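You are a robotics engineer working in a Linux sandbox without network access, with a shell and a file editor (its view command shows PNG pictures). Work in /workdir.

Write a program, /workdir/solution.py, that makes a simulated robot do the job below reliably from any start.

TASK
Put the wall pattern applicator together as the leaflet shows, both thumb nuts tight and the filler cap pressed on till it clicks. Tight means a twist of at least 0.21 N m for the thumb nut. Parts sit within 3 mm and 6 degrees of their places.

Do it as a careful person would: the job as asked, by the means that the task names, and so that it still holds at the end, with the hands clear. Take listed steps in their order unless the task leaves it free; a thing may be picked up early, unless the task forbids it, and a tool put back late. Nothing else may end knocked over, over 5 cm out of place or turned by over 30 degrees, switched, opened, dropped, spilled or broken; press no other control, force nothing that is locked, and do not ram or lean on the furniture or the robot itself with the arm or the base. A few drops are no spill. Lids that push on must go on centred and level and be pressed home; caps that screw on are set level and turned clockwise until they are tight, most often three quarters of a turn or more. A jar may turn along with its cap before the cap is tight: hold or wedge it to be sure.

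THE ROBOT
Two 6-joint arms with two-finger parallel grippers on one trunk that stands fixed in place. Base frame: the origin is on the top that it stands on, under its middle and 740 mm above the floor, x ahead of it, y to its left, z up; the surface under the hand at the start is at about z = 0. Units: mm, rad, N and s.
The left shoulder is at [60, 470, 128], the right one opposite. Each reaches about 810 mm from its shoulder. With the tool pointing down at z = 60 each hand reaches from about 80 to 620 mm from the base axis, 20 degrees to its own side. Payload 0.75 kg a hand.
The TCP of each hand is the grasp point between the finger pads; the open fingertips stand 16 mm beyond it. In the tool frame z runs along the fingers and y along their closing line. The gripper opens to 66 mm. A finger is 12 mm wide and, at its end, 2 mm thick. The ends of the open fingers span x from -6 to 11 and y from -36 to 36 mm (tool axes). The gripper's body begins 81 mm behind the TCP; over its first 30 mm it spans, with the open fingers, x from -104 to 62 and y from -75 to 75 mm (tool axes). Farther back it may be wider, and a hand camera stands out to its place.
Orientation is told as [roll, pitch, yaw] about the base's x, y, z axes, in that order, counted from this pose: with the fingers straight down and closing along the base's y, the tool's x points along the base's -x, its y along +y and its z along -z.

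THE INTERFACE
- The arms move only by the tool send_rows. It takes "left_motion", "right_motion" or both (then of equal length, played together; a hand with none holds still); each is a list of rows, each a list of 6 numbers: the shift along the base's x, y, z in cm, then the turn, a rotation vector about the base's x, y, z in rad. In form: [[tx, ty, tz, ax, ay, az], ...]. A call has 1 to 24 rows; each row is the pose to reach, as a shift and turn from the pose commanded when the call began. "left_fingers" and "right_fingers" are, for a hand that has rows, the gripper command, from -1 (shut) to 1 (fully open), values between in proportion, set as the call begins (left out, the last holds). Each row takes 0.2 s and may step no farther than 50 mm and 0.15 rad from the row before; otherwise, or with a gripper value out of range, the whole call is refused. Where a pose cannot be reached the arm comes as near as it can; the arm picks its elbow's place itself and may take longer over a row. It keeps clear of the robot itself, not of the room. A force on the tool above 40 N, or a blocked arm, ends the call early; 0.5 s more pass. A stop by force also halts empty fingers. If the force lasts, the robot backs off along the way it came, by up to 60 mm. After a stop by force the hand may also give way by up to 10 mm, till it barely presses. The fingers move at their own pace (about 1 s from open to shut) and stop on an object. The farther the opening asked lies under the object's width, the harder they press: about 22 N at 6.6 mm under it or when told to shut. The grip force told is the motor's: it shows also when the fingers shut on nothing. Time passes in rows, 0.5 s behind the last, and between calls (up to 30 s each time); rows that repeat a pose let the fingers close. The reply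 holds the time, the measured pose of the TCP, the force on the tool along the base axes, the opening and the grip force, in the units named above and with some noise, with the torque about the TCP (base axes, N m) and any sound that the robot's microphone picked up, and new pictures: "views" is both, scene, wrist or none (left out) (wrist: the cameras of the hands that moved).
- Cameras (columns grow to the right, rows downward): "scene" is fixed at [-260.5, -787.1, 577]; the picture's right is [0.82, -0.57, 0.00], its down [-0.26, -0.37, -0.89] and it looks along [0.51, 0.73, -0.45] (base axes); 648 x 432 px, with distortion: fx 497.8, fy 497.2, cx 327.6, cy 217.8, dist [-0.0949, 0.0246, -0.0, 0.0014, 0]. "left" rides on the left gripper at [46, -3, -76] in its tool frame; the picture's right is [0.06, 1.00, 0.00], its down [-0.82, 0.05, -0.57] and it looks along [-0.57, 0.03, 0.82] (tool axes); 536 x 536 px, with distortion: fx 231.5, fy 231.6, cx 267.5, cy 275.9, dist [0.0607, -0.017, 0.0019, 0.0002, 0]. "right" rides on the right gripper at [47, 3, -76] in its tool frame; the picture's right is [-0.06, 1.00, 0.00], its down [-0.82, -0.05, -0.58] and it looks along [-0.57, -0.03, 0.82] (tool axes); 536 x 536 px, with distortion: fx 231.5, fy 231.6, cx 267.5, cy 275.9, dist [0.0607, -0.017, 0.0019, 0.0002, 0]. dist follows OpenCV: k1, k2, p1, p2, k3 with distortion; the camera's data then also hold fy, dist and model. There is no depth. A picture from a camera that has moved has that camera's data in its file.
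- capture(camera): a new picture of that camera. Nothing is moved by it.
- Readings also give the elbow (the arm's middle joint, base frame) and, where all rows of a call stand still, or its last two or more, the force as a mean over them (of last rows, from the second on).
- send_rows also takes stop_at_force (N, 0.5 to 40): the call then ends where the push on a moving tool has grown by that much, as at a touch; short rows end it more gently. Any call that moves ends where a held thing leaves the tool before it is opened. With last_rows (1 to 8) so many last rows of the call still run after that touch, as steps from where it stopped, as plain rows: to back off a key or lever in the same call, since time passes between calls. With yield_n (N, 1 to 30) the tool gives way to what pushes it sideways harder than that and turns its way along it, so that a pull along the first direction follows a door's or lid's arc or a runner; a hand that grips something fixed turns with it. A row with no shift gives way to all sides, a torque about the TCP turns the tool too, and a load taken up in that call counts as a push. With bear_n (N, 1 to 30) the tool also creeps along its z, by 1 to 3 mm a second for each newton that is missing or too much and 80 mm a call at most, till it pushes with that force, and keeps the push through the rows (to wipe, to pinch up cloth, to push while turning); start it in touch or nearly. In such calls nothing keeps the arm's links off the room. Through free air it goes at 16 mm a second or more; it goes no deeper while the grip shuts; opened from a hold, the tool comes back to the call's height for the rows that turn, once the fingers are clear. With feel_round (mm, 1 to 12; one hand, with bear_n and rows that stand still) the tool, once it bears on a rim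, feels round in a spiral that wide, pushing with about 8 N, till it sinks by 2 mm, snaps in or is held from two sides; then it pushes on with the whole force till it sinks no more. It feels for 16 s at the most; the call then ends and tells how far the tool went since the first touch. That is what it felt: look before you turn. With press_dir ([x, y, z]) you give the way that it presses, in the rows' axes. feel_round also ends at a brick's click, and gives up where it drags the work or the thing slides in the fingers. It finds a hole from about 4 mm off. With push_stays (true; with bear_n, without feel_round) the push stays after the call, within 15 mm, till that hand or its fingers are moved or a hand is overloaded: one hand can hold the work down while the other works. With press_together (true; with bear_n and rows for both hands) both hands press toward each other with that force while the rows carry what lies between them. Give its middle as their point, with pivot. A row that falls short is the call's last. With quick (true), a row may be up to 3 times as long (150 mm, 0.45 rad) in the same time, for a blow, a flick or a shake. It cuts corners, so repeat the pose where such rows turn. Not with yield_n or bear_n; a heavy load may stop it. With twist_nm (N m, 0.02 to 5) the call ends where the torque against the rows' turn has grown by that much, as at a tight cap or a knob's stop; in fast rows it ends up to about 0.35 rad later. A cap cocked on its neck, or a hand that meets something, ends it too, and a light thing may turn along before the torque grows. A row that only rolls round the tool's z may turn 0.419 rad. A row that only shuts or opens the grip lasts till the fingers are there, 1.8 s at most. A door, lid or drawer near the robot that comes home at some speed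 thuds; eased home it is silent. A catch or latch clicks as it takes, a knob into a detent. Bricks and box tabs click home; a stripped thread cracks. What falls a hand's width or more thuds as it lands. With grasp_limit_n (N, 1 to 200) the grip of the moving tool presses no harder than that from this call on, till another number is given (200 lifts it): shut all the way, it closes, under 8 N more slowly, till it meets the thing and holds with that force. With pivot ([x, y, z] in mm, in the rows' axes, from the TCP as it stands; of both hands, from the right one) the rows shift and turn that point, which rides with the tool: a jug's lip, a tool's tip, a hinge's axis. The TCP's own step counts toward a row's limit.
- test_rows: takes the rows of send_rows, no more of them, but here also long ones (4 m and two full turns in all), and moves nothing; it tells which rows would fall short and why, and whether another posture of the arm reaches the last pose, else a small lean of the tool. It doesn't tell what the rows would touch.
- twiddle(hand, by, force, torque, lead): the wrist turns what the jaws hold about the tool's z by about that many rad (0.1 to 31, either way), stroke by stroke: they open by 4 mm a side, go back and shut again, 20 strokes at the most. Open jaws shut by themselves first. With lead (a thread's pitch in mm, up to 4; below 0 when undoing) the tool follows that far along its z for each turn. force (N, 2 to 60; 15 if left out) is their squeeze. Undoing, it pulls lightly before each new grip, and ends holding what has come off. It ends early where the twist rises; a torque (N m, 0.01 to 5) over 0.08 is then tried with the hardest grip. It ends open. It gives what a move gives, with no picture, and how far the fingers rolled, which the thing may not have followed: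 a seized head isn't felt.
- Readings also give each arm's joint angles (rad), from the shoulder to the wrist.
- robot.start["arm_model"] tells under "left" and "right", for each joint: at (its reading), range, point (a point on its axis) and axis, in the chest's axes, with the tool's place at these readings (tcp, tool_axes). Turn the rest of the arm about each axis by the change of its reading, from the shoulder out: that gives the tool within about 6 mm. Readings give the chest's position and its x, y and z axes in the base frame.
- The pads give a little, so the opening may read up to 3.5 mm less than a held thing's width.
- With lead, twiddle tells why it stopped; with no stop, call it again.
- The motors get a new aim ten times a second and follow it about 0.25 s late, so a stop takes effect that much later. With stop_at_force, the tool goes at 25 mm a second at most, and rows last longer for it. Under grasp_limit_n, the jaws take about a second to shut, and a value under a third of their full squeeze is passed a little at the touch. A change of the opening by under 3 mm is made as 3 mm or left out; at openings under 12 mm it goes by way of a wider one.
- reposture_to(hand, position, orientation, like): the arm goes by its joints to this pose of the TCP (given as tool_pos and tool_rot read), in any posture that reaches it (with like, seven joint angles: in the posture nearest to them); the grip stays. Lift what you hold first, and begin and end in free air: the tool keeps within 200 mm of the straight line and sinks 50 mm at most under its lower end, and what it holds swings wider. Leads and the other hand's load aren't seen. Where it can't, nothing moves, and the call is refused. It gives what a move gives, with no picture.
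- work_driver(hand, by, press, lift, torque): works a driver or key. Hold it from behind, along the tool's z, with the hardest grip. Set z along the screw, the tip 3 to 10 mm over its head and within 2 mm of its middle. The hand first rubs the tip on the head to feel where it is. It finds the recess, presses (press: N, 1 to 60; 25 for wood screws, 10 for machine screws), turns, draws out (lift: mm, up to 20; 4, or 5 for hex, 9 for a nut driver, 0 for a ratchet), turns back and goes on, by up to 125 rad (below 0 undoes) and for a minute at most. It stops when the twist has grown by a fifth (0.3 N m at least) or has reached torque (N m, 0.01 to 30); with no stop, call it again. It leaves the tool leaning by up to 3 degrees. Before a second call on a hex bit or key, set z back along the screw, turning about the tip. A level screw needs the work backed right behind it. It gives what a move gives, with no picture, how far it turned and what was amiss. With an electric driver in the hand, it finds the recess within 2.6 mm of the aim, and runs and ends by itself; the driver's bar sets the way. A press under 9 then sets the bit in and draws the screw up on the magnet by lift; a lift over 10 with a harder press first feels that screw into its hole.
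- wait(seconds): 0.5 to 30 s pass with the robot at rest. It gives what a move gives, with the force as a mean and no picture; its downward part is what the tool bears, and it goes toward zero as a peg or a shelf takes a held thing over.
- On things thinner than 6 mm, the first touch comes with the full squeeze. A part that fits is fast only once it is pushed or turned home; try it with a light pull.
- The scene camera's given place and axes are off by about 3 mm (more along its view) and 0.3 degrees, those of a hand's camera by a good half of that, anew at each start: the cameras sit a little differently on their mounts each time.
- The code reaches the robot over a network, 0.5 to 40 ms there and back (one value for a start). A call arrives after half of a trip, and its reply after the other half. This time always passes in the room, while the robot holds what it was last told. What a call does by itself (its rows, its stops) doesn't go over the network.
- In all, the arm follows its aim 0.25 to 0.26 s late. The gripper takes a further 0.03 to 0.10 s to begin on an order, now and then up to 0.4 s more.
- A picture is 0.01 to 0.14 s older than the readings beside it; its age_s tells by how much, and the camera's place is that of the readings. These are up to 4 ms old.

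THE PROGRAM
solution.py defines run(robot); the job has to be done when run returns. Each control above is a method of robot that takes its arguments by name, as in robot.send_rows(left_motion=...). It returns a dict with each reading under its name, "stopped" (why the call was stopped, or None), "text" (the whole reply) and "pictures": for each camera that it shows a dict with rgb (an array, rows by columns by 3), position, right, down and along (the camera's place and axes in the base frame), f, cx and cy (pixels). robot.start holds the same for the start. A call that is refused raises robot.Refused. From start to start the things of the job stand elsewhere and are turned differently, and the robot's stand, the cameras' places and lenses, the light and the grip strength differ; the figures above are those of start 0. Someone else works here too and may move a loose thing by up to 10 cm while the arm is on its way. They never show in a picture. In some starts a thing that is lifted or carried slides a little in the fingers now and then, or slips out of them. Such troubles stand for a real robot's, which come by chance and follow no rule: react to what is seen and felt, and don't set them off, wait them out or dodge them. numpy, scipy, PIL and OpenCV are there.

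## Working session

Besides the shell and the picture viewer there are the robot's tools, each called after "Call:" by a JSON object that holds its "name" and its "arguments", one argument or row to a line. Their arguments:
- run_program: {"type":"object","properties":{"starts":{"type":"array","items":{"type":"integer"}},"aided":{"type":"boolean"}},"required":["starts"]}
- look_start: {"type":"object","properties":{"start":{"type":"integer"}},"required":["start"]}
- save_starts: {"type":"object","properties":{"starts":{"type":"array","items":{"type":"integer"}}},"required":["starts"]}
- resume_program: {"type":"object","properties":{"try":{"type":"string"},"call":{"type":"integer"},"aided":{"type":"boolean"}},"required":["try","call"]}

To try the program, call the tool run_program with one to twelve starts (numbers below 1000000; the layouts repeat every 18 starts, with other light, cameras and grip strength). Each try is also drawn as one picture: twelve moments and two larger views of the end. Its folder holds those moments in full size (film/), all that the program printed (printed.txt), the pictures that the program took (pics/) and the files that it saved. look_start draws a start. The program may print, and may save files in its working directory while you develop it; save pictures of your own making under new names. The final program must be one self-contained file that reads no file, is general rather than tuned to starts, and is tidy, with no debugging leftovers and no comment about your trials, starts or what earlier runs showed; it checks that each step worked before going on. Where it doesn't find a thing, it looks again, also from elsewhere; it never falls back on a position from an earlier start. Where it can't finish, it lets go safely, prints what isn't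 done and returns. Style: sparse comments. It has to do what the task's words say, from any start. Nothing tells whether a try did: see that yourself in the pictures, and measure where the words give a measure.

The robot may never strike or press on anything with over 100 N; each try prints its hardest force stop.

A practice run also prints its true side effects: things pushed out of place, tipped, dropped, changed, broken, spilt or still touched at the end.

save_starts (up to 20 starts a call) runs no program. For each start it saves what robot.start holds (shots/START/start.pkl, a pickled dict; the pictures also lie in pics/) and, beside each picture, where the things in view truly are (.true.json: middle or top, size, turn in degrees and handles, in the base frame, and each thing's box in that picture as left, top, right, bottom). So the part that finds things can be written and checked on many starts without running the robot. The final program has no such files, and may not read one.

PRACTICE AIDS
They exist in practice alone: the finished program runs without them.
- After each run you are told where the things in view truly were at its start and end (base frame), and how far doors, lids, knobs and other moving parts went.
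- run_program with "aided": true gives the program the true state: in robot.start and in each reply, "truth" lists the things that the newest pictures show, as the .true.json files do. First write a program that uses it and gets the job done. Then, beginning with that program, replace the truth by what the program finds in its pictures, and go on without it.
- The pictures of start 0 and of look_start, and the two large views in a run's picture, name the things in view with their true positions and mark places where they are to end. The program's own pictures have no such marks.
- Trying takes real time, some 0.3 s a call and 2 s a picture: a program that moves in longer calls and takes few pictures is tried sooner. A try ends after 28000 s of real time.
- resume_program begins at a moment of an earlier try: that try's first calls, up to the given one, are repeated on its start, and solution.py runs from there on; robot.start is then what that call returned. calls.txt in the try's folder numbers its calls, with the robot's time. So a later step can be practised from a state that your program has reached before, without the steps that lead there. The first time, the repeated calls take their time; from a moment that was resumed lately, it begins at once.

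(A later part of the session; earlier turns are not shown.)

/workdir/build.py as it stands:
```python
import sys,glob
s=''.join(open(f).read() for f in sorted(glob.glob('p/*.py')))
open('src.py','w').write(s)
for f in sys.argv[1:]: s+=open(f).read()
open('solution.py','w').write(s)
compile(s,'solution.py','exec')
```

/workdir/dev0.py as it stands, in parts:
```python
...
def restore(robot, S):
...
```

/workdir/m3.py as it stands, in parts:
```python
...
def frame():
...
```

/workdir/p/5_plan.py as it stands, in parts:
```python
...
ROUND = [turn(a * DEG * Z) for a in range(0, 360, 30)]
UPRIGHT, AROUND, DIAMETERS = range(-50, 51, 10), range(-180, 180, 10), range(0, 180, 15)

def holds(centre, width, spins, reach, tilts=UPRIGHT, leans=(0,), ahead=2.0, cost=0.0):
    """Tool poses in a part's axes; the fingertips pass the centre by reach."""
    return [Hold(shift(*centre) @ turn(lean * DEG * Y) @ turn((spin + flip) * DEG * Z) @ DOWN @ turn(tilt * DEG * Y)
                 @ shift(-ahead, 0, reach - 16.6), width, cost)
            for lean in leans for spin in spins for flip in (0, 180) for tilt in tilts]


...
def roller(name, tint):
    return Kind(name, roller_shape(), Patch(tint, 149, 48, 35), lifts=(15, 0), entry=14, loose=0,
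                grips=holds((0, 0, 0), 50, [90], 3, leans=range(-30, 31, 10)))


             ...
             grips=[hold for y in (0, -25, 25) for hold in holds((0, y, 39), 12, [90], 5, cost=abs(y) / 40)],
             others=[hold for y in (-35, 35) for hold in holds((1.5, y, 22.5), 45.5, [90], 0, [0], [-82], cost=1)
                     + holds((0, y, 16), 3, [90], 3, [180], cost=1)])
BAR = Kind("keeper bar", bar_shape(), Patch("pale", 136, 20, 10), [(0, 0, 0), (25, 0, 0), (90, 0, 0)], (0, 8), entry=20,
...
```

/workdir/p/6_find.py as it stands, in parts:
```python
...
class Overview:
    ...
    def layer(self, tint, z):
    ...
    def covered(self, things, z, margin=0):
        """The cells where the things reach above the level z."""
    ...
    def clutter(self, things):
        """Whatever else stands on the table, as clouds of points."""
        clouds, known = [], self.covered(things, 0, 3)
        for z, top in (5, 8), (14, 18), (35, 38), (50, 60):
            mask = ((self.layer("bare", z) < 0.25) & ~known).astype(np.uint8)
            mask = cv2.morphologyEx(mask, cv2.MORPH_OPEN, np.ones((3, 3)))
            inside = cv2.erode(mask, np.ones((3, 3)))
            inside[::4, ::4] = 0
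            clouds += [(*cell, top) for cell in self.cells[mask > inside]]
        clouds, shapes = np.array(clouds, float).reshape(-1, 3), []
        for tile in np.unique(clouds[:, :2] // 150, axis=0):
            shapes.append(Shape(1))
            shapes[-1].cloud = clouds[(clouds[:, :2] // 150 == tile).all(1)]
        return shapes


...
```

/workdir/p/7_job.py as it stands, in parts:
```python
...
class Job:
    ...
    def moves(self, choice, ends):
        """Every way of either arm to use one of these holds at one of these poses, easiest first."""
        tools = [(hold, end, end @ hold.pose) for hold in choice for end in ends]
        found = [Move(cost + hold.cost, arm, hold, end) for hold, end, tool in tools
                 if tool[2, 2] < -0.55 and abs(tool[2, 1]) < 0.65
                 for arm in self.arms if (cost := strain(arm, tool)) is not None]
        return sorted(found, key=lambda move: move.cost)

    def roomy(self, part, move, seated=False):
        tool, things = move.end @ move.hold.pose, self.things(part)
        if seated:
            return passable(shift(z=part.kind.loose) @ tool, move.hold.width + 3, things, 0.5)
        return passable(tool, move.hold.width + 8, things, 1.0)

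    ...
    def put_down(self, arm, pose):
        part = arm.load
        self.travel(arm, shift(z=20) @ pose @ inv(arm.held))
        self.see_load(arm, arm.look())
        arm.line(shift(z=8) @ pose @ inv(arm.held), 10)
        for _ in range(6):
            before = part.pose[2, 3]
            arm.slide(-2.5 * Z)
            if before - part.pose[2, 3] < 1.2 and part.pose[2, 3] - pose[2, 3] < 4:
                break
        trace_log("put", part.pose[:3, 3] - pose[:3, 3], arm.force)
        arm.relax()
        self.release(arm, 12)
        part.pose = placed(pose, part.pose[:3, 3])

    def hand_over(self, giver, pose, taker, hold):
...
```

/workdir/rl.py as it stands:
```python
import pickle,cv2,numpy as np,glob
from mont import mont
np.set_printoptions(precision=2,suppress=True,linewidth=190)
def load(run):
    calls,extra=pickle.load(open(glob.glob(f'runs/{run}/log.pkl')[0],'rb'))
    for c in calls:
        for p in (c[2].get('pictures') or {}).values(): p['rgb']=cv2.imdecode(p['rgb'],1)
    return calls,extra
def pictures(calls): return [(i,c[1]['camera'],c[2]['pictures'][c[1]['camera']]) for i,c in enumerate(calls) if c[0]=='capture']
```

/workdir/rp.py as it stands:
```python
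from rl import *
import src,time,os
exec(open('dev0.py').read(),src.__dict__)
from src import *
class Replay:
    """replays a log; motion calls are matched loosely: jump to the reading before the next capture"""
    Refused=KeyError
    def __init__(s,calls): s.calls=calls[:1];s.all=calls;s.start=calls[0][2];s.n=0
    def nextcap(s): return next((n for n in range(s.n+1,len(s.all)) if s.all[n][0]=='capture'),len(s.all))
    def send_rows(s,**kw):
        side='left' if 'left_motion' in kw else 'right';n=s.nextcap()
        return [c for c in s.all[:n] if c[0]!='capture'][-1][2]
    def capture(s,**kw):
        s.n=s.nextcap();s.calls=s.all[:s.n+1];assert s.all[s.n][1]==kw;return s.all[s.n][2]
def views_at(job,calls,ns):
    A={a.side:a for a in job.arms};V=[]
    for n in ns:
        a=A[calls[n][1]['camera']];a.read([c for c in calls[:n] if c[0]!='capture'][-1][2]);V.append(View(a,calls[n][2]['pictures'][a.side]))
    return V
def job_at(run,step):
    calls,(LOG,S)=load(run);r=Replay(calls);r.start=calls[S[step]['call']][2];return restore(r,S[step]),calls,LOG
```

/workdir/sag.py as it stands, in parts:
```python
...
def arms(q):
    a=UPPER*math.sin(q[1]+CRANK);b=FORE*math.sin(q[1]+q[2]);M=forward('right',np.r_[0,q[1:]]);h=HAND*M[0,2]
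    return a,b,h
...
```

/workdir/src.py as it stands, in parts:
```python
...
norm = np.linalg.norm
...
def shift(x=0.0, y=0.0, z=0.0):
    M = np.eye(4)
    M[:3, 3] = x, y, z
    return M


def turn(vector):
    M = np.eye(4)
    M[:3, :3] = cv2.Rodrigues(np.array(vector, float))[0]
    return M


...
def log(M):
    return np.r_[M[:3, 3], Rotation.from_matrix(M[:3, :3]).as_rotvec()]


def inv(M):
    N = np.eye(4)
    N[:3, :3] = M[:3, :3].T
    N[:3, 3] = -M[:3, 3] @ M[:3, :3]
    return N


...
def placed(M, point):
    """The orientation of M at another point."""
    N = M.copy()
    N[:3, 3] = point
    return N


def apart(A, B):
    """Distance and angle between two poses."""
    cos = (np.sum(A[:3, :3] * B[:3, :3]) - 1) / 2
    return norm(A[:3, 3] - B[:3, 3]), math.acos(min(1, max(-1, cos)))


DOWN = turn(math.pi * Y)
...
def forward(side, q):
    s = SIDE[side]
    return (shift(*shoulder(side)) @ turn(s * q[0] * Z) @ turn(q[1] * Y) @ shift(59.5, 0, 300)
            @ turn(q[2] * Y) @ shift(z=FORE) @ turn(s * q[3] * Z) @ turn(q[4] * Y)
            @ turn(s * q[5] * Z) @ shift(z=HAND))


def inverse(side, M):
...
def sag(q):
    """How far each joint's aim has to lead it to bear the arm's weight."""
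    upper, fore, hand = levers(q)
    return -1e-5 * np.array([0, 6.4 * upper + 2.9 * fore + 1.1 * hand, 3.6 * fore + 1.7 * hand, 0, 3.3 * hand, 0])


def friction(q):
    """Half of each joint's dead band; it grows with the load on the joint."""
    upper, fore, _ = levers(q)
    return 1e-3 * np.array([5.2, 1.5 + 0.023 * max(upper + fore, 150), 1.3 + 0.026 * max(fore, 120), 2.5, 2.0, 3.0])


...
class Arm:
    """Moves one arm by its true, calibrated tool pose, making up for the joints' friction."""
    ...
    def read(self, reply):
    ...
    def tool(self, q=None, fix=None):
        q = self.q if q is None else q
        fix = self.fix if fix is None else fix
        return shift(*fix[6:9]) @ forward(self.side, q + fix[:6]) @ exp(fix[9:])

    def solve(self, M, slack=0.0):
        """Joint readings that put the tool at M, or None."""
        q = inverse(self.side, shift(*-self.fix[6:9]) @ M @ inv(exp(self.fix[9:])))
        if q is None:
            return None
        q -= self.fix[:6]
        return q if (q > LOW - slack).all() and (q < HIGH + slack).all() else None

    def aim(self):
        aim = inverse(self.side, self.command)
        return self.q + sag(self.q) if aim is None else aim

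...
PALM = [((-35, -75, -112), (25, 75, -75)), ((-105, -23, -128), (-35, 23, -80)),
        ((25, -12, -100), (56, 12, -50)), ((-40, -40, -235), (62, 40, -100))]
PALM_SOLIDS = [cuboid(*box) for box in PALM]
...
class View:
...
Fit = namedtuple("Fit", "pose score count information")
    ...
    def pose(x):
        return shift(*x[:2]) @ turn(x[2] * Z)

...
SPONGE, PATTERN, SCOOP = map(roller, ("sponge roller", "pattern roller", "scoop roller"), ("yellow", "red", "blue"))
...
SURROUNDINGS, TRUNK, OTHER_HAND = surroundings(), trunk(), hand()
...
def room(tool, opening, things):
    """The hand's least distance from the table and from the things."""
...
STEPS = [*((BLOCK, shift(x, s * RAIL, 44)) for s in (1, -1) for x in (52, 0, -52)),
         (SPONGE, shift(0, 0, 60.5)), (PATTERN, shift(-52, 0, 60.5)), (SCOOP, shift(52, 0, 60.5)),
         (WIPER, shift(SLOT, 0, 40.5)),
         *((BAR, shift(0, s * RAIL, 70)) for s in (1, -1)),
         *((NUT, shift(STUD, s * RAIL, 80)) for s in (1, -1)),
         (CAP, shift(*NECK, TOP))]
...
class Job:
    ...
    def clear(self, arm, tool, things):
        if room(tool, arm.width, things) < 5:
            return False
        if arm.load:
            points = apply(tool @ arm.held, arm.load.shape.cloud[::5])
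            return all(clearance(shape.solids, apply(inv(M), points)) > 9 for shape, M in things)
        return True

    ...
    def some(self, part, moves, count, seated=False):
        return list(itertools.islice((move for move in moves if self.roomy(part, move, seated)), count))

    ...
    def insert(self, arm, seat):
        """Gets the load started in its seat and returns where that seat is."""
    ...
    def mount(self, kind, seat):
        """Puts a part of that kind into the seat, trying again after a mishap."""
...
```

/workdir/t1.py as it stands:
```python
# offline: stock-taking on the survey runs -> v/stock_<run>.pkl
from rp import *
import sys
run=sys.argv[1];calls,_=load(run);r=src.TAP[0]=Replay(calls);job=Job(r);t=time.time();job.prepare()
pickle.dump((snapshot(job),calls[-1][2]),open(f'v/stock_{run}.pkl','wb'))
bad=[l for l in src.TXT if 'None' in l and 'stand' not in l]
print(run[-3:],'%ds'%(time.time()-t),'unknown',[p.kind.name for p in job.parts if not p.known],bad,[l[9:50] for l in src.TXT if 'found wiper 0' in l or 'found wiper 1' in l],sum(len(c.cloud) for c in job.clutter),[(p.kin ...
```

```bash
cd /workdir && cat > mock.py <<'E'
"""ideal robot: python3 mock.py <layout start> [-v]"""
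from rp import *
import sys,glob
class Mock:
    class Refused(Exception): pass
    def __init__(s,last):
        s.start=dict(last);s.r=dict(last);s.calls=[('start',{},s.r)];s.rows=0;s.worst={};s.r['stopped']=None;s.r['t']=0;s.tag=''
    def bind(s,job): s.job=job;s.cmd={a.side:a.command.copy() for a in job.arms};s.nut=0
    def send_rows(s,**kw):
        side='left' if 'left_motion' in kw else 'right';rows=kw[side+'_motion'];arm=[a for a in s.job.arms if a.side==side][0]
        assert 1<=len(rows)<=24,len(rows)
        r=s.r=dict(s.r);r['text']='';r['stopped']=None;c0=prev=s.cmd[side];q=arm.q
        for row in rows:
            M=placed(turn(row[3:])@c0,c0[:3,3]+10*np.array(row[:3]));d,a=apart(prev,M)
            pure=d<1e-6 and norm(log(inv(prev)@M)[3:5])<1e-6
            if d>50 or a>(.419 if pure else .15): raise s.Refused('row too long %.1f %.3f'%(d,a))
            prev=M;aim=inverse(side,M)
            if aim is None: r['text']='out of reach';prev=forward(side,q+sag(q));break
            aim[5]+=2*math.pi*round((q[5]-aim[5])/2/math.pi)
            e=aim-q-sag(q);q=q+np.sign(e)*np.maximum(abs(e)-friction(q),0)
            things=[t for t in s.job.things(arm.load,s.part)]+[(OTHER_HAND,o.tool()) for o in s.job.arms if o is not arm]
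            if s.check:
                g=room(arm.tool(q),r[side+'_gripper_width'],things);k=s.tag
                if g<s.worst.get(k,(1,))[0]: s.worst[k]=(round(g,1),side,arm.tool(q)[:3,3].round(),sys._getframe(4).f_code.co_name,sys._getframe(5).f_code.co_name)
        if 'twist_nm' in kw:
            s.nut+=1
            if s.nut%3==0: r['stopped']='the torque grew'
        s.cmd[side]=prev if not r['stopped'] else forward(side,q+sag(q));s.rows+=len(rows);r['t']+=.2*len(rows)+.5
        M=forward(side,q);r[side+'_tool_pos']=M[:3,3];r[side+'_tool_rot']=Rotation.from_matrix((M@inv(DOWN))[:3,:3]).as_euler('xyz');r[side+'_joint angles']=np.insert(q,2,0)
        if side+'_fingers' in kw:
            w=(kw[side+'_fingers']+1)*33
            if w==0 and sys._getframe(2).f_code.co_name=='grip': w=s.width-1
            r[side+'_gripper_width']=w
        s.calls.append(('send_rows',kw,r));return r
class FV:
    def __init__(s,arm): s.tool=arm.tool()
Arm.look=lambda arm:FV(arm)
src.measure=lambda part,views,blinds:Fit(part.pose,1,100,None)
src.best_fit=lambda shape,guesses,*a,**k:Fit(guesses[len(guesses)//2],1,100,None)
Job.see_load=lambda *a:None
Job.see_frame=lambda job,v:job.frame
def check(job,arm,part,seat): part.pose=job.frame@seat
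Job.check=check
Job.tighten=lambda *a:True
_ph=Job.press_home;Job.press_home=lambda *a:_ph(*a) or True
_pick=Job.pick
def pick(job,arm,part,hold,way=None): arm.robot.width=hold.width;arm.robot.part=part;return _pick(job,arm,part,hold,way)
Job.pick=pick
def seek(job,part): raise SystemExit('seek')
Job.seek=seek
def setup(n,check=True):
    S,last=pickle.load(open(glob.glob(f'v/stock_*{n}.pkl')[0],'rb'));r=Mock(last);job=restore(r,S);r.bind(job);src.TAP[0]=r;r.part=None;r.check=check;src.TXT.clear();return r,job
if __name__=='__main__':
    n=sys.argv[1];r,job=setup(n);t0=time.time();out=[]
    for k,(kind,seat) in enumerate(STEPS):
        r.tag=k;m=len(src.TXT);t=time.time()
        try: job.mount(kind,seat)
        except Trouble as e: out.append(f'\n  FAIL {k} {kind.name} {e}');continue
        L=src.TXT[m:];P=[l.split() for l in L if ' plan ' in l]
        out.append('%d:%s%s'%(k,''.join(('L' if 'left' in p else 'R') if 'True' in p else ('l' if 'left' in p else 'r') for p in P),'(%ds)'%(time.time()-t) if time.time()-t>8 else ''))
        out+=['\n  '+l+'\n' for l in L if 'TROUBLE' in l][:2]
    print(n,'sim %ds cpu %ds'%(r.r['t'],time.time()-t0),*out,{k:v for k,v in r.worst.items() if v[0]<0})
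    if '-v' in sys.argv: print('\n'.join(l for l in src.TXT if ' plan ' in l or 'STEP' in l or 'TROU' in l))
E
time python3 mock.py 100 -v 2>&1 | tail -70 | cut -c1-400
```

```text
60 plan bearing block False right 0.64 [-0. -0. -1.] [140. -60.   0.] [0. 0. 1.]
63 plan bearing block False right 0.18 [-0. -0. -1.] [140. -60.   0.] [0. 0. 1.]
81 plan bearing block True left 0.13 [-0.  0. -1.] [264.62 187.65  44.  ] [0. 0. 1.]
86 plan bearing block True left 0.13 [-0.  0. -1.] [264.62 187.65  44.  ] [0. 0. 1.]
102 STEP 3 bearing block t 209.40
102 plan bearing block True right 0.16 [ 0. -0. -1.] [368.79 -26.27  44.  ] [0. 0. 1.]
105 plan bearing block True right 0.16 [ 0. -0. -1.] [368.79 -26.27  44.  ] [0. 0. 1.]
120 STEP 4 bearing block t 247.40
120 plan bearing block True right 0.17 [ 0. -0. -1.] [316.79 -26.31  44.  ] [0. 0. 1.]
122 plan bearing block True right 0.17 [ 0. -0. -1.] [316.79 -26.31  44.  ] [0. 0. 1.]
138 STEP 5 bearing block t 283.00
138 plan bearing block True right 0.20 [ 0. -0. -1.] [264.79 -26.35  44.  ] [0. 0. 1.]
141 plan bearing block True right 0.20 [ 0. -0. -1.] [264.79 -26.35  44.  ] [0. 0. 1.]
157 STEP 6 sponge roller t 322.70
157 plan sponge roller True left 0.13 [-0.01 -0.17 -0.98] [316.7   80.69  60.5 ] [0. 0. 1.]
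162 plan sponge roller True left 0.13 [-0.01 -0.17 -0.98] [316.7   80.69  60.5 ] [0. 0. 1.]
178 STEP 7 pattern roller t 368.20
178 TROUBLE pattern roller there is no way to hold it
181 TROUBLE pattern roller there is no way to hold it
184 TROUBLE pattern roller there is no way to hold it
187 TROUBLE pattern roller there is no way to hold it
190 TROUBLE pattern roller there is no way to hold it
192 TROUBLE in empty_hands out of reach
192 TROUBLE pattern roller there is no way to hold it
194 TROUBLE in empty_hands out of reach
194 TROUBLE pattern roller there is no way to hold it
196 TROUBLE in empty_hands out of reach
196 TROUBLE pattern roller there is no way to hold it
196 STEP 8 scoop roller t 384.80
196 plan scoop roller True left 1.33 [ 0.15  0.5  -0.85] [368.7   80.73  60.5 ] [0. 0. 1.]
198 plan scoop roller True left 1.33 [ 0.15  0.5  -0.85] [368.7   80.73  60.5 ] [0. 0. 1.]
215 STEP 9 wiper t 426.10
215 plan wiper True right 0.98 [-0.5   0.   -0.86] [402.7   80.76  40.5 ] [0. 0. 1.]
219 plan wiper True right 0.98 [-0.5   0.   -0.86] [402.7   80.76  40.5 ] [0. 0. 1.]
234 STEP 10 keeper bar t 466.60
234 plan keeper bar True left 0.13 [ 0.17  0.01 -0.98] [316.62 187.69  70.  ] [0. 0. 1.]
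239 plan keeper bar True left 0.13 [ 0.17  0.01 -0.98] [316.62 187.69  70.  ] [0. 0. 1.]
253 STEP 11 keeper bar t 508.30
253 plan keeper bar True right 0.17 [-0. -0. -1.] [316.79 -26.31  70.  ] [0. 0. 1.]
257 plan keeper bar True right 0.17 [-0. -0. -1.] [316.79 -26.31  70.  ] [0. 0. 1.]
272 STEP 12 thumb nut t 549.00
272 plan thumb nut False right 0.32 [-0. -0. -1.] [160.   0.   0.] [0. 0. 1.]
274 plan thumb nut False right 0.22 [-0. -0. -1.] [160.   0.   0.] [0. 0. 1.]
291 TROUBLE thumb nut there is no way to hold it
294 TROUBLE thumb nut there is no way to hold it
297 TROUBLE thumb nut there is no way to hold it
300 TROUBLE thumb nut there is no way to hold it
303 TROUBLE thumb nut there is no way to hold it
306 TROUBLE thumb nut there is no way to hold it
309 TROUBLE thumb nut there is no way to hold it
312 TROUBLE thumb nut there is no way to hold it
312 STEP 13 thumb nut t 602.60
312 TROUBLE thumb nut there is no way to hold it
314 TROUBLE in empty_hands out of reach
314 TROUBLE thumb nut there is no way to hold it
316 TROUBLE in empty_hands out of reach
316 TROUBLE thumb nut there is no way to hold it
318 TROUBLE in empty_hands out of reach
318 TROUBLE thumb nut there is no way to hold it
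320 TROUBLE in empty_hands out of reach
320 TROUBLE thumb nut there is no way to hold it
322 TROUBLE in empty_hands out of reach
322 TROUBLE thumb nut there is no way to hold it
324 TROUBLE in empty_hands out of reach
324 TROUBLE thumb nut there is no way to hold it
326 TROUBLE in empty_hands out of reach
326 TROUBLE thumb nut there is no way to hold it
326 STEP 14 filler cap t 612.40
326 plan filler cap True right 1.08 [-0.34 -0.   -0.94] [436.74  30.79  56.  ] [0. 0. 1.]
328 plan filler cap True right 1.08 [-0.34 -0.   -0.94] [436.74  30.79  56.  ] [0. 0. 1.]
real	1m2.179s
user	1m2.181s
sys	0m0.088s
```

```bash
cd /workdir && python3 - <<'E'
s=open('p/7_job.py').read()
old="        part.pose = placed(pose, part.pose[:3, 3])\n"
new="        part.pose = placed(pose, (*part.pose[:2, 3], pose[2, 3]))\n"
assert old in s
open('p/7_job.py','w').write(s.replace(old,new))
E
python3 build.py dev0.py; cat > t6.py <<'E'
from mock import *
r,job=setup(100)
for k in range(7): job.parts[k].pose=job.frame@STEPS[k][1];job.parts[k].seated=True
for k in 7,8:
  part=job.parts[k];seat=STEPS[k][1]
  puts=job.moves(part.kind.grips,[job.frame@seat@t for t in part.kind.twins])
  for m in puts:
    tool=m.end@m.hold.pose
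    T=inv(job.frame)@tool
    if m.arm.side=='left' and abs(T[1,2])<.2 and T[0,1]>0:
        print(k,round(m.cost,2),T[:3,2],T[:3,1],[round(room(tool,53,[t]),1) for t in job.things(part)[1:3]+[(SPONGE.shape,job.parts[6].pose)]],job.roomy(part,m,True),round(room(part.pose@m.hold.pose,58,job.things(part)),1))
E
python3 t6.py 2>&1 | tail -50
```

```text
7 0.52 [ 0.49  0.17 -0.85] [ 0.87 -0.    0.5 ] [np.float64(4.2), np.float64(15.8), np.float64(3.1)] True -5.4
7 0.52 [ 0.49  0.17 -0.85] [ 0.87 -0.    0.5 ] [np.float64(4.2), np.float64(15.8), np.float64(3.1)] True -3.8
7 0.52 [ 0.49 -0.17 -0.85] [ 0.87 -0.    0.5 ] [np.float64(4.0), np.float64(15.7), np.float64(2.7)] True -5.3
7 0.52 [ 0.49 -0.17 -0.85] [ 0.87 -0.    0.5 ] [np.float64(4.0), np.float64(15.7), np.float64(2.7)] True -6.3
7 0.56 [-0.5  -0.   -0.87] [ 0.87 -0.   -0.5 ] [np.float64(29.2), np.float64(17.2), np.float64(-21.1)] False -5.4
7 0.56 [-0.5  -0.   -0.87] [ 0.87 -0.   -0.5 ] [np.float64(29.2), np.float64(17.2), np.float64(-21.1)] False -6.3
7 0.63 [-0.49  0.17 -0.85] [ 0.87 -0.   -0.5 ] [np.float64(28.7), np.float64(16.2), np.float64(-21.8)] False -5.3
7 0.63 [-0.49  0.17 -0.85] [ 0.87 -0.   -0.5 ] [np.float64(28.7), np.float64(16.2), np.float64(-21.8)] False -6.3
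7 0.63 [-0.49 -0.17 -0.85] [ 0.87 -0.   -0.5 ] [np.float64(28.2), np.float64(14.8), np.float64(-21.8)] False -5.4
7 0.63 [-0.49 -0.17 -0.85] [ 0.87 -0.   -0.5 ] [np.float64(28.2), np.float64(14.8), np.float64(-21.8)] False -5.0
8 0.08 [-0. -0. -1.] [ 1. -0.  0.] [np.float64(11.9), np.float64(57.5), np.float64(-4.3)] False -2.6
8 0.08 [-0. -0. -1.] [ 1. -0.  0.] [np.float64(11.9), np.float64(57.5), np.float64(-4.3)] False -2.6
8 0.11 [ 0.17 -0.   -0.98] [ 0.98 -0.    0.17] [np.float64(14.1), np.float64(28.6), np.float64(-8.6)] False -4.1
8 0.11 [ 0.17 -0.   -0.98] [ 0.98 -0.    0.17] [np.float64(14.1), np.float64(28.6), np.float64(-8.6)] False 0.7
8 0.12 [ 0.    0.17 -0.98] [ 1. -0.  0.] [np.float64(11.0), np.float64(33.0), np.float64(-4.8)] False -3.2
8 0.12 [ 0.    0.17 -0.98] [ 1. -0.  0.] [np.float64(11.0), np.float64(33.0), np.float64(-4.8)] False -5.0
8 0.15 [-0.17 -0.   -0.98] [ 0.98 -0.   -0.17] [np.float64(10.2), np.float64(28.6), np.float64(-1.6)] False -4.1
8 0.15 [-0.17 -0.   -0.98] [ 0.98 -0.   -0.17] [np.float64(10.2), np.float64(28.6), np.float64(-1.6)] False 1.2
8 0.15 [ 0.17  0.17 -0.97] [ 0.98 -0.    0.17] [np.float64(14.0), np.float64(28.1), np.float64(-9.5)] False 2.0
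8 0.15 [ 0.17  0.17 -0.97] [ 0.98 -0.    0.17] [np.float64(14.0), np.float64(28.1), np.float64(-9.5)] False -4.1
8 0.15 [-0.   -0.17 -0.98] [ 1. -0.  0.] [np.float64(11.0), np.float64(32.4), np.float64(-4.9)] False -4.6
8 0.15 [-0.   -0.17 -0.98] [ 1. -0.  0.] [np.float64(11.0), np.float64(32.4), np.float64(-4.9)] False -3.2
8 0.18 [ 0.17 -0.17 -0.97] [ 0.98 -0.    0.17] [np.float64(13.9), np.float64(27.6), np.float64(-9.5)] False -4.2
8 0.18 [ 0.17 -0.17 -0.97] [ 0.98 -0.    0.17] [np.float64(13.9), np.float64(27.6), np.float64(-9.5)] False -0.6
8 0.22 [-0.17 -0.17 -0.97] [ 0.98 -0.   -0.17] [np.float64(9.0), np.float64(27.6), np.float64(-2.0)] False -4.1
8 0.22 [-0.17 -0.17 -0.97] [ 0.98 -0.   -0.17] [np.float64(9.0), np.float64(27.6), np.float64(-2.0)] False 2.0
8 0.24 [ 0.34 -0.   -0.94] [ 0.94 -0.    0.34] [np.float64(16.3), np.float64(24.0), np.float64(-14.3)] False -4.9
8 0.24 [ 0.34 -0.   -0.94] [ 0.94 -0.    0.34] [np.float64(16.3), np.float64(24.0), np.float64(-14.3)] False 4.5
8 0.28 [ 0.34  0.17 -0.93] [ 0.94 -0.    0.34] [np.float64(16.1), np.float64(21.6), np.float64(-15.3)] False -5.8
8 0.28 [ 0.34  0.17 -0.93] [ 0.94 -0.    0.34] [np.float64(16.1), np.float64(21.6), np.float64(-15.3)] False 5.3
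8 0.3 [ 0.34 -0.17 -0.93] [ 0.94 -0.    0.34] [np.float64(15.8), np.float64(21.0), np.float64(-15.3)] False -5.7
8 0.3 [ 0.34 -0.17 -0.93] [ 0.94 -0.    0.34] [np.float64(15.8), np.float64(21.0), np.float64(-15.3)] False 3.6
8 0.35 [-0.17  0.17 -0.97] [ 0.98 -0.   -0.17] [np.float64(9.1), np.float64(28.1), np.float64(-1.8)] False -4.2
8 0.35 [-0.17  0.17 -0.97] [ 0.98 -0.   -0.17] [np.float64(9.1), np.float64(28.1), np.float64(-1.8)] False -0.6
8 0.38 [-0.34 -0.17 -0.93] [ 0.94 -0.   -0.34] [np.float64(6.1), np.float64(18.9), np.float64(-0.1)] False -5.6
8 0.38 [-0.34 -0.17 -0.93] [ 0.94 -0.   -0.34] [np.float64(6.1), np.float64(18.9), np.float64(-0.1)] False 5.3
8 0.39 [-0.34 -0.   -0.94] [ 0.94 -0.   -0.34] [np.float64(6.5), np.float64(24.0), np.float64(0.5)] False -5.0
8 0.39 [-0.34 -0.   -0.94] [ 0.94 -0.   -0.34] [np.float64(6.5), np.float64(24.0), np.float64(0.5)] False 4.5
8 0.47 [ 0.5  -0.   -0.87] [ 0.87 -0.    0.5 ] [np.float64(17.9), np.float64(17.6), np.float64(-21.1)] False -5.3
8 0.47 [ 0.5  -0.   -0.87] [ 0.87 -0.    0.5 ] [np.float64(17.9), np.float64(17.6), np.float64(-21.1)] False 7.9
8 0.52 [ 0.49  0.17 -0.85] [ 0.87 -0.    0.5 ] [np.float64(17.6), np.float64(16.7), np.float64(-21.8)] False -5.2
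8 0.52 [ 0.49  0.17 -0.85] [ 0.87 -0.    0.5 ] [np.float64(17.6), np.float64(16.7), np.float64(-21.8)] False 8.6
8 0.52 [ 0.49 -0.17 -0.85] [ 0.87 -0.    0.5 ] [np.float64(17.4), np.float64(16.7), np.float64(-21.8)] False -5.3
8 0.52 [ 0.49 -0.17 -0.85] [ 0.87 -0.    0.5 ] [np.float64(17.4), np.float64(16.7), np.float64(-21.8)] False 6.9
8 0.64 [-0.49 -0.17 -0.85] [ 0.87 -0.   -0.5 ] [np.float64(1.6), np.float64(15.6), np.float64(2.7)] True -5.2
8 0.64 [-0.49 -0.17 -0.85] [ 0.87 -0.   -0.5 ] [np.float64(1.6), np.float64(15.6), np.float64(2.7)] True 8.6
8 1.23 [-0.34  0.17 -0.93] [ 0.94 -0.   -0.34] [np.float64(6.0), np.float64(18.9), np.float64(0.2)] False 3.8
8 1.23 [-0.34  0.17 -0.93] [ 0.94 -0.   -0.34] [np.float64(6.0), np.float64(18.9), np.float64(0.2)] False -5.9
8 1.25 [-0.5  -0.   -0.87] [ 0.87 -0.   -0.5 ] [np.float64(2.4), np.float64(18.0), np.float64(3.5)] True -5.2
8 1.25 [-0.5  -0.   -0.87] [ 0.87 -0.   -0.5 ] [np.float64(2.4), np.float64(18.0), np.float64(3.5)] True 7.9
```

```bash
cd /workdir && python3 - <<'E'
def sub(f,old,new):
    s=open(f).read();assert old in s,old;open(f,'w').write(s.replace(old,new))
sub('p/6_find.py',"""        clouds, known = [], self.covered(things, 0, 3)
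        for z, top in (5, 8), (14, 18), (35, 38), (50, 60):
            mask = ((self.layer("bare", z) < 0.25) & ~known).astype(np.uint8)
""","""        clouds = []
        for z, top in (5, 8), (14, 18), (35, 38), (50, 60):
            mask = ((self.layer("bare", z) < 0.25) & ~self.covered(things, 0, 3 + z // 3)).astype(np.uint8)
""")
sub('p/5_plan.py',"leans=range(-30, 31, 10)","leans=(-27, -14, 0, 14, 27)")
E
cat > sub.py <<'E'
def sub(f,old,new):
    s=open(f).read();assert s.count(old)==1,(s.count(old),old);open(f,'w').write(s.replace(old,new))
E
python3 build.py dev0.py; (ls -d runs/02[23]_start* | xargs -n1 basename | xargs -P2 -n1 python3 t1.py) 2>&1 | sort | cut -c1-30 | tr '\n' ' '
```

```text
100 28s unknown [] [] ['wiper  101 29s unknown [] [] ['wiper  102 30s unknown [] [] ['wiper  103 30s unknown [] [] ['wiper  104 29s unknown [] [] ['wiper  105 29s unknown [] [] ['wiper  106 29s unknown [] [] ['wiper  107 28s unknown [] [] ['wiper  108 28s unknown [] [] ['wiper  109 28s unknown [] [] ['wiper  110 28s unknown [] [] ['wiper  111 27s unknown [] [] ['wiper  112 27s unknown [] [] ['wiper  113 28s unknown [] [] ['wiper  114 29s unknown [] [] ['wiper  115 28s unknown [] [] ['wiper  116 29s unknown [] [] ['wiper  117 29s unknown [] [] ['wiper  
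```

```bash
cd /workdir && (seq 100 117 | OMP_NUM_THREADS=1 timeout 570 xargs -P2 -n1 python3 mock.py) 2>&1 | sed 's/np.float64//g' | grep -v '^$' | cut -c1-420 | tail -70
```

```text
 14:RR {2: ((-0.5), 'right', array([83.,  5., 44.]), 'pick', 'pick'), 10: ((-5.2), 'right', array([120., 102.,  11.]), 'put_down', 'fetch'), 12: ((-2.2), 'right', array([139., -58.,  14.]), 'put_down', 'fetch'), 14: ((-1.4), 'right', array([437.,  30.,  81.]), 'press_home', '<lambda>')}
103 sim 1088s cpu 20s 0:LL 1:LL 2:rrLL 3:RR 4:RR 5:RR 6:LL 7:LL 8:LL 
  FAIL 9 wiper there is no way to hold it 10:rrLL 11:RR 
  FAIL 12 thumb nut row too long 0.0 0.372 
  FAIL 13 thumb nut row too long 0.0 0.357 14:RR {10: ((-5.5), 'right', array([ 123., -100.,   11.]), 'put_down', 'fetch'), 12: ((-2.1), 'right', array([141., -59.,  15.]), 'put_down', 'fetch')}
104 sim 1166s cpu 20s 0:LL 1:rrLL 2:rrLL 3:RR 4:RR 5:RR 6:LL 7:LL 8:LL 9:RR 10:rrLL 11:RR 
  FAIL 12 thumb nut row too long 0.0 0.351 
  FAIL 13 thumb nut row too long 0.0 0.378 14:RR {10: ((-5.9), 'right', array([123.,  95.,  10.]), 'put_down', 'fetch'), 12: ((-2.2), 'right', array([139.,  61.,  14.]), 'put_down', 'fetch')}
105 sim 1152s cpu 21s 0:LL 1:rrLL 2:rrLL 3:RR 4:rrRR 5:RR 6:LL 7:LL 8:LL 9:RR 10:rrLL 11:RR 
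  FAIL 12 thumb nut row too long 0.0 0.365 
  FAIL 13 thumb nut row too long 0.0 0.380 14:RR {10: ((-6.1), 'right', array([105., 116.,  10.]), 'put_down', 'fetch'), 14: ((-1.2), 'right', array([439.,  29.,  81.]), 'press_home', '<lambda>')}
106 sim 1126s cpu 26s 0:LL 1:LL 2:LL 3:LL 4:rrLL 5:rrLL 6:LL 7:LL 8:LL 
  FAIL 9 wiper there is no way to hold it 10:rrLL 11:RR 
  FAIL 12 thumb nut row too long 0.0 0.361 
  FAIL 13 thumb nut row too long 0.0 0.376 
  FAIL 14 filler cap there is no way to hold it {10: ((-5.1), 'right', array([120., 102.,  12.]), 'put_down', 'fetch'), 13: ((-2.1), 'right', array([281.,   1.,  14.]), 'put_down', 'fetch')}
107 sim 1151s cpu 32s 0:LL 1:rrLL 2:rrLL 3:RR 4:RR 5:RR 6:LL 7:LL 
  FAIL 8 scoop roller there is no way to hold it 9:RR 10:RR 11:RR 
  FAIL 12 thumb nut row too long 0.0 0.381 
  FAIL 13 thumb nut row too long 0.0 0.392 14:RR {8: ((-4.7), 'left', array([369., -22.,  70.]), 'empty_hands', 'mount'), 12: ((-4.0), 'right', array([140., 118.,  15.]), 'put_down', 'fetch'), 13: ((-2.1), 'left', array([140.,  58.,  15.]), 'put_down', 'fetch'), 14: ((-3.9), 'right', array([428., -77.,  76.]), '<lambda>', '<genexpr>')}
108 sim 1138s cpu 20s 0:rrLL 1:rrLL 2:rrLL 3:RR 4:RR 5:RR 6:LL 7:LL 8:LL 9:RR 10:LL 11:RR 
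  FAIL 12 thumb nut row too long 0.0 0.353 
  FAIL 13 thumb nut row too long 0.0 0.373 14:RR {}
109 sim 1149s cpu 24s 0:LL 1:rrLL 2:rrLL 3:RR 4:RR 5:RR 6:LL 7:LL 8:LL 
  FAIL 9 wiper there is no way to hold it 10:rrLL 11:RR 
  FAIL 12 thumb nut row too long 0.0 0.352 
  FAIL 13 thumb nut row too long 0.0 0.383 14:RR {10: ((-5.9), 'right', array([105., 117.,  10.]), 'put_down', 'fetch'), 12: ((-3.2), 'right', array([140.,  59.,  15.]), 'put_down', 'fetch'), 13: ((-2.1), 'left', array([161.,  -2.,  14.]), 'put_down', 'fetch')}
110 sim 1066s cpu 31s 0:LL 1:LL 2:rrLL 3:RR 4:RR 5:RR 6:LL 7:LL 
  FAIL 8 scoop roller there is no way to hold it 9:RR 10:RR 11:RR 
  FAIL 12 thumb nut row too long 0.0 0.383 
  FAIL 13 thumb nut row too long 0.0 0.352 14:RR {8: ((-4.6), 'left', array([377., -21.,  70.]), 'mount', 'mount'), 12: ((-2.2), 'right', array([141., -58.,  14.]), 'put_down', 'fetch'), 14: ((-4.0), 'right', array([436., -77.,  76.]), '<lambda>', '<genexpr>')}
111 sim 1049s cpu 21s 0:rrLL 1:rrLL 2:rrLL 3:RR 4:RR 5:RR 6:LL 7:LL 8:LL 
  FAIL 9 wiper there is no way to hold it 10:LL 11:RR 
  FAIL 12 thumb nut row too long 0.0 0.375 13:LLLLLLLLLL 
  439 TROUBLE thumb nut row too long 0.0 0.355
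 
  456 TROUBLE thumb nut row too long 0.0 0.355
 14:RR {}
112 sim 1111s cpu 20s 0:LL 1:LL 2:rrLL 3:RR 4:RR 5:RR 6:LL 7:LL 8:LL 9:RR 10:rrLL 
  218 TROUBLE keeper bar no clear way
 11:RR 
  FAIL 12 thumb nut row too long 0.0 0.353 
  FAIL 13 thumb nut row too long 0.0 0.375 14:RR {10: ((-6.0), 'right', array([  80., -174.,   10.]), 'put_down', 'set_aside'), 12: ((-2.2), 'right', array([161.,   2.,  14.]), 'put_down', 'fetch')}
113 sim 1121s cpu 20s 0:rrLL 1:LL 2:rrLL 3:RR 4:RR 5:RR 6:LL 7:LL 8:LL 9:RR 10:LL 11:RR 
  FAIL 12 thumb nut row too long 0.0 0.399 
  FAIL 13 thumb nut row too long 0.0 0.382 14:LL {4: ((-3.4), 'right', array([ 416., -229.,   51.]), 'line', 'pick'), 12: ((-3.0), 'right', array([353., -94.,  40.]), 'line', 'pick')}
115 sim 979s cpu 17s 0:LL 1:LL 2:LL 3:RR 4:RR 5:RR 6:LL 7:LL 8:LL 
  FAIL 9 wiper there is no way to hold it 10:LL 11:RR 
  FAIL 12 thumb nut row too long 0.0 0.351 
  FAIL 13 thumb nut row too long 0.0 0.366 14:LL {12: ((-5.0), 'right', array([119., 174.,  13.]), 'put_down', 'fetch'), 14: ((-4.0), 'left', array([384.,  80.,  77.]), '<lambda>', '<genexpr>')}
114 sim 1182s cpu 26s 0:rrLL 1:rrLL 2:rrLL 3:RR 4:RR 5:RR 6:LL 7:LL 8:LL 
  FAIL 9 wiper there is no way to hold it 10:LL 11:RR 
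  FAIL 12 thumb nut row too long 0.0 0.382 
  FAIL 13 thumb nut row too long 0.0 0.377 14:RRRRRR 
  600 TROUBLE filler cap no clear way
 
  603 TROUBLE filler cap no clear way
 {12: ((-2.2), 'right', array([ 79., -58.,  14.]), 'put_down', 'fetch'), 13: ((-3.2), 'left', array([ 120., -100.,   15.]), 'put_down', 'fetch')}
116 sim 1120s cpu 20s 0:rrLL 1:rrLL 2:rrLL 3:RR 4:RR 5:RR 6:LL 7:LL 8:LL 
  FAIL 9 wiper there is no way to hold it 10:LL 11:RR 
  FAIL 12 thumb nut row too long 0.0 0.394 
  FAIL 13 thumb nut row too long 0.0 0.384 14:RR {12: ((-2.1), 'right', array([161.,   1.,  15.]), 'put_down', 'fetch'), 14: ((-1.4), 'right', array([440.,  28.,  81.]), '<lambda>', '<genexpr>')}
117 sim 883s cpu 42s 0:LL 
  FAIL 1 bearing block no clear way 
  FAIL 2 bearing block no clear way 3:RR 
  FAIL 4 bearing block no clear way 
  FAIL 5 bearing block no clear way 6:LL 7:LL 8:LL 
  FAIL 9 wiper there is no way to hold it 10:RR 11:RR 
  FAIL 12 thumb nut row too long 0.0 0.395 
  FAIL 13 thumb nut row too long 0.0 0.350 14:RR {3: ((-13.9), 'right', array([ 136., -249.,  177.]), 'travel', 'sight'), 14: ((-3.4), 'right', array([ 379., -122.,   79.]), '<lambda>', '<genexpr>')}
```

```bash
cd /workdir && python3 - <<'E'
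from sub import sub
sub('mock.py',"[3:5])<1e-6","[3:5])<1e-2")
sub('mock.py',"if v[0]<0})","if v[0]<0 and 'put_down' not in v and k!=14})")
E
cat > t6.py <<'E'
from mock import *
def at(n,step):
    r,job=setup(n)
    for k in range(step):
        part=[p for p in job.parts if p.kind is STEPS[k][0] and not p.seated][0];part.pose=job.frame@STEPS[k][1];part.seated=True
    kind,seat=STEPS[step];part=[p for p in job.parts if p.kind is kind and not p.seated][0]
    puts=job.moves(part.kind.grips,[job.frame@seat@t for t in part.kind.twins]);return r,job,part,job.takes(part),puts
if __name__=='__main__':
  for n,step in (107,8),(106,14),(103,9),(109,9):
    r,job,part,takes,puts=at(n,step)
    T=job.some(part,takes,999);P=job.some(part,puts,999,True)
    print(n,part.kind.name,part.middle,len(takes),len(T),len(puts),len(P))
    for m in T[:3]+P[:4]: print('   ',m.arm.side,round(m.cost,2),(m.end@m.hold.pose)[:3,2],(m.end@m.hold.pose)[:3,3],m.hold.width)
    if not T:
      for m in takes[:4]: print('   X',m.arm.side,round(m.cost,2),(m.end@m.hold.pose)[:3,2],(m.end@m.hold.pose)[:3,3],m.hold.width,room(m.end@m.hold.pose,m.hold.width+8,[]),room(m.end@m.hold.pose,m.hold.width+8,job.things(part)))
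E
python3 t6.py 2>&1 | tail -50
```

```text
107 scoop roller [262.3  270.9   39.95] 95 89 222 12
    left 0.6 [-0. -0. -1.] [262.26 268.91  53.55] 50
    left 0.62 [ 0.    0.17 -0.98] [262.22 266.58  53.  ] 50
    left 0.64 [ 0.24 -0.01 -0.97] [258.98 268.97  53.15] 50
    right 0.68 [-0.42  0.35 -0.84] [368.87 -27.41  72.5 ] 50
    right 0.68 [-0.42  0.35 -0.84] [368.87 -27.41  72.5 ] 50
    right 1.14 [-0.44  0.18 -0.88] [369.04 -25.04  72.74] 50
    right 1.14 [-0.44  0.18 -0.88] [369.04 -25.04  72.74] 50
106 filler cap [683.79  39.84   7.99] 0 0 2616 999
    left 0.0 [ 0. -0. -1.] [436.76 131.44  77.6 ] 28
    left 0.0 [ 0. -0. -1.] [436.76 131.44  77.6 ] 28
    left 0.0 [ 0. -0. -1.] [436.76 131.44  77.6 ] 28
    left 0.0 [ 0. -0. -1.] [436.76 131.44  77.6 ] 28
103 wiper [ 393.83 -184.45    4.61] 0 0 136 136
    left 0.07 [ 0. -0. -1.] [396.9   79.13  91.1 ] 12
    left 0.07 [ 0. -0. -1.] [396.9   79.13  91.1 ] 12
    left 0.14 [ 0.   -0.17 -0.98] [396.89  81.17  91.27] 12
    left 0.14 [ 0.   -0.17 -0.98] [396.89  81.17  91.27] 12
109 wiper [ 557.32 -286.41    4.52] 0 0 126 126
    left 0.15 [-0.   -0.17 -0.98] [397.79  27.43  91.27] 12
    left 0.15 [-0.   -0.17 -0.98] [397.79  27.43  91.27] 12
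    left 0.34 [-0.   -0.34 -0.94] [397.8   29.48  91.08] 12
    left 0.34 [-0.   -0.34 -0.94] [397.8   29.48  91.08] 12
```

```bash
cd /workdir && python3 - <<'E'
from sub import sub
sub('p/5_plan.py',"""             others=[hold for y in (-35, 35) for hold in holds((1.5, y, 22.5), 45.5, [90], 0, [0], [-82], cost=1)
                     + holds((0, y, 16), 3, [90], 3, [180], cost=1)])""","""             others=[hold for y in (-35, 35) for s in (-1, 1)
                     for hold in holds((-1.5 * s, y, 22.5), 45.5, [90], 0, [0], [82 * s], cost=1)])""")
sub('p/5_plan.py',"UPRIGHT, AROUND, DIAMETERS = range(-50, 51, 10), range(-180, 180, 10), range(0, 180, 15)",
"UPRIGHT = (-54, -47, *range(-40, 41, 10), 47, 54)\nAROUND, DIAMETERS = range(-180, 180, 10), range(0, 180, 15)")
sub('p/5_plan.py',"((25, -12, -100), (56, 12, -50))","((25, -12, -100), (53, 12, -52))")
E
python3 build.py dev0.py; cat > t7.py <<'E'
from t6 import *
r,job,part,takes,puts=at(107,8)
for m in puts:
    tool=m.end@m.hold.pose;T=inv(job.frame)@tool
    if m.arm.side=='left' and T[0,1]>0 and T[0,2]<-.1 and m.end[0,0]>0: print(round(m.cost,2),T[:3,2],[[round(room(shift(z=z)@tool,53,[t]),1) for t in job.things(part)[1:2]+[(SPONGE.shape,job.parts[6].pose)]] for z in (0,2.5)],m.arm.solve(tool))
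r,job,part,takes,puts=at(106,14);print(job.arms[0].fix,len(takes))
for m in takes[:5]: print('   X',m.arm.side,round(m.cost,2),(m.end@m.hold.pose)[:3,2],(m.end@m.hold.pose)[:3,3],m.hold.width,room(m.end@m.hold.pose,m.hold.width+8,[]),m.arm.solve(m.end@m.hold.pose))
r,job,part,takes,puts=at(103,9)
for m in takes[:3]: print('   X',m.arm.side,round(m.cost,2),(m.end@m.hold.pose)[:3,2],(m.end@m.hold.pose)[:3,3],m.hold.width,room(m.end@m.hold.pose,m.hold.width+8,[]),room(m.end@m.hold.pose,m.hold.width+8,job.things(part)))
E
python3 t7.py 2>&1 | sed 's/np.float64//g'| tail -50
```

```text
0.59 [-0.23 -0.34 -0.91] [[(7.7), (-1.5)], [(7.7), (-1.2)]] [ 0.87  0.8   0.91  0.4   1.36 -0.75]
0.69 [-0.21 -0.5  -0.84] [[(5.2), (-2.2)], [(7.6), (-1.6)]] [ 0.83  0.69  1.16  0.56  1.13 -0.9 ]
1.01 [-0.39 -0.5  -0.77] [[(0.5), (0.6)], [(2.0), (1.4)]] [ 0.78  0.82  0.97  0.69  1.36 -0.84]
1.1 [-0.19 -0.64 -0.74] [[(4.7), (-3.1)], [(5.9), (-2.2)]] [ 0.8   0.63  1.35  0.79  0.96 -1.11]
1.28 [-0.35 -0.64 -0.68] [[(-1.5), (0.1)], [(0.3), (0.9)]] [ 0.75  0.73  1.2   0.87  1.17 -1.01]
1.46 [-0.16 -0.73 -0.66] [[(3.1), (-4.1)], [(4.3), (-3.1)]] [ 0.78  0.6   1.46  0.99  0.88 -1.3 ]
1.59 [-0.31 -0.73 -0.61] [[(-3.3), (-0.1)], [(-1.7), (0.7)]] [ 0.73  0.69  1.33  1.02  1.07 -1.16]
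1.7 [-0.43 -0.34 -0.84] [[(2.1), (0.9)], [(4.0), (1.9)]] [ 0.81  0.98  0.62  0.55  1.62 -0.68]
1.88 [-0.14 -0.81 -0.57] [[(0.9), (-5.3)], [(3.0), (-4.1)]] [ 0.76  0.59  1.55  1.21  0.84 -1.52]
[-0.03 -0.    0.    0.06  0.02  0.08  0.29  1.66  1.17 -0.01  0.17 -0.3  -0.   -0.   -0.  ] 3
   X left 3.88 [ 0.7  -0.4  -0.59] [676.68  43.94  18.42] 28 1.864299203580508 [ 0.66  1.14  0.66 -0.27  0.4   0.18]
   X left 4.15 [ 0.57 -0.57 -0.59] [677.98  45.64  18.42] 28 1.8621855298784986 [ 0.59  1.16  0.62  0.36  0.46 -0.59]
   X left 4.9 [ 0.57 -0.57 -0.59] [676.32  47.3   15.19] 28 -22.792956042009305 [0.58 1.15 0.65 0.38 0.43 2.52]
   X right 1.59 [-0. -0. -1.] [ 398.11 -147.64   19.58] 45.5 2.8573066459662364 2.8573066459662364
   X right 1.62 [-0. -0. -1.] [ 390.54 -217.23   19.85] 45.5 3.132159568099045 3.132159568099045
   X right 2.34 [-0. -0. -1.] [ 390.1  -221.2    19.87] 45.5 3.1203801571504926 3.1203801571504926Traceback (most recent call last):
  File "<stdin>", line 7, in <module>
  File "/workdir/sub.py", line 2, in sub
    s=open(f).read();assert s.count(old)==1,(s.count(old),old);open(f,'w').write(s.replace(old,new))
                            ^^^^^^^^^^^^^^^
AssertionError: (0, '((25, -12, -100), (56, 12, -50))')
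```

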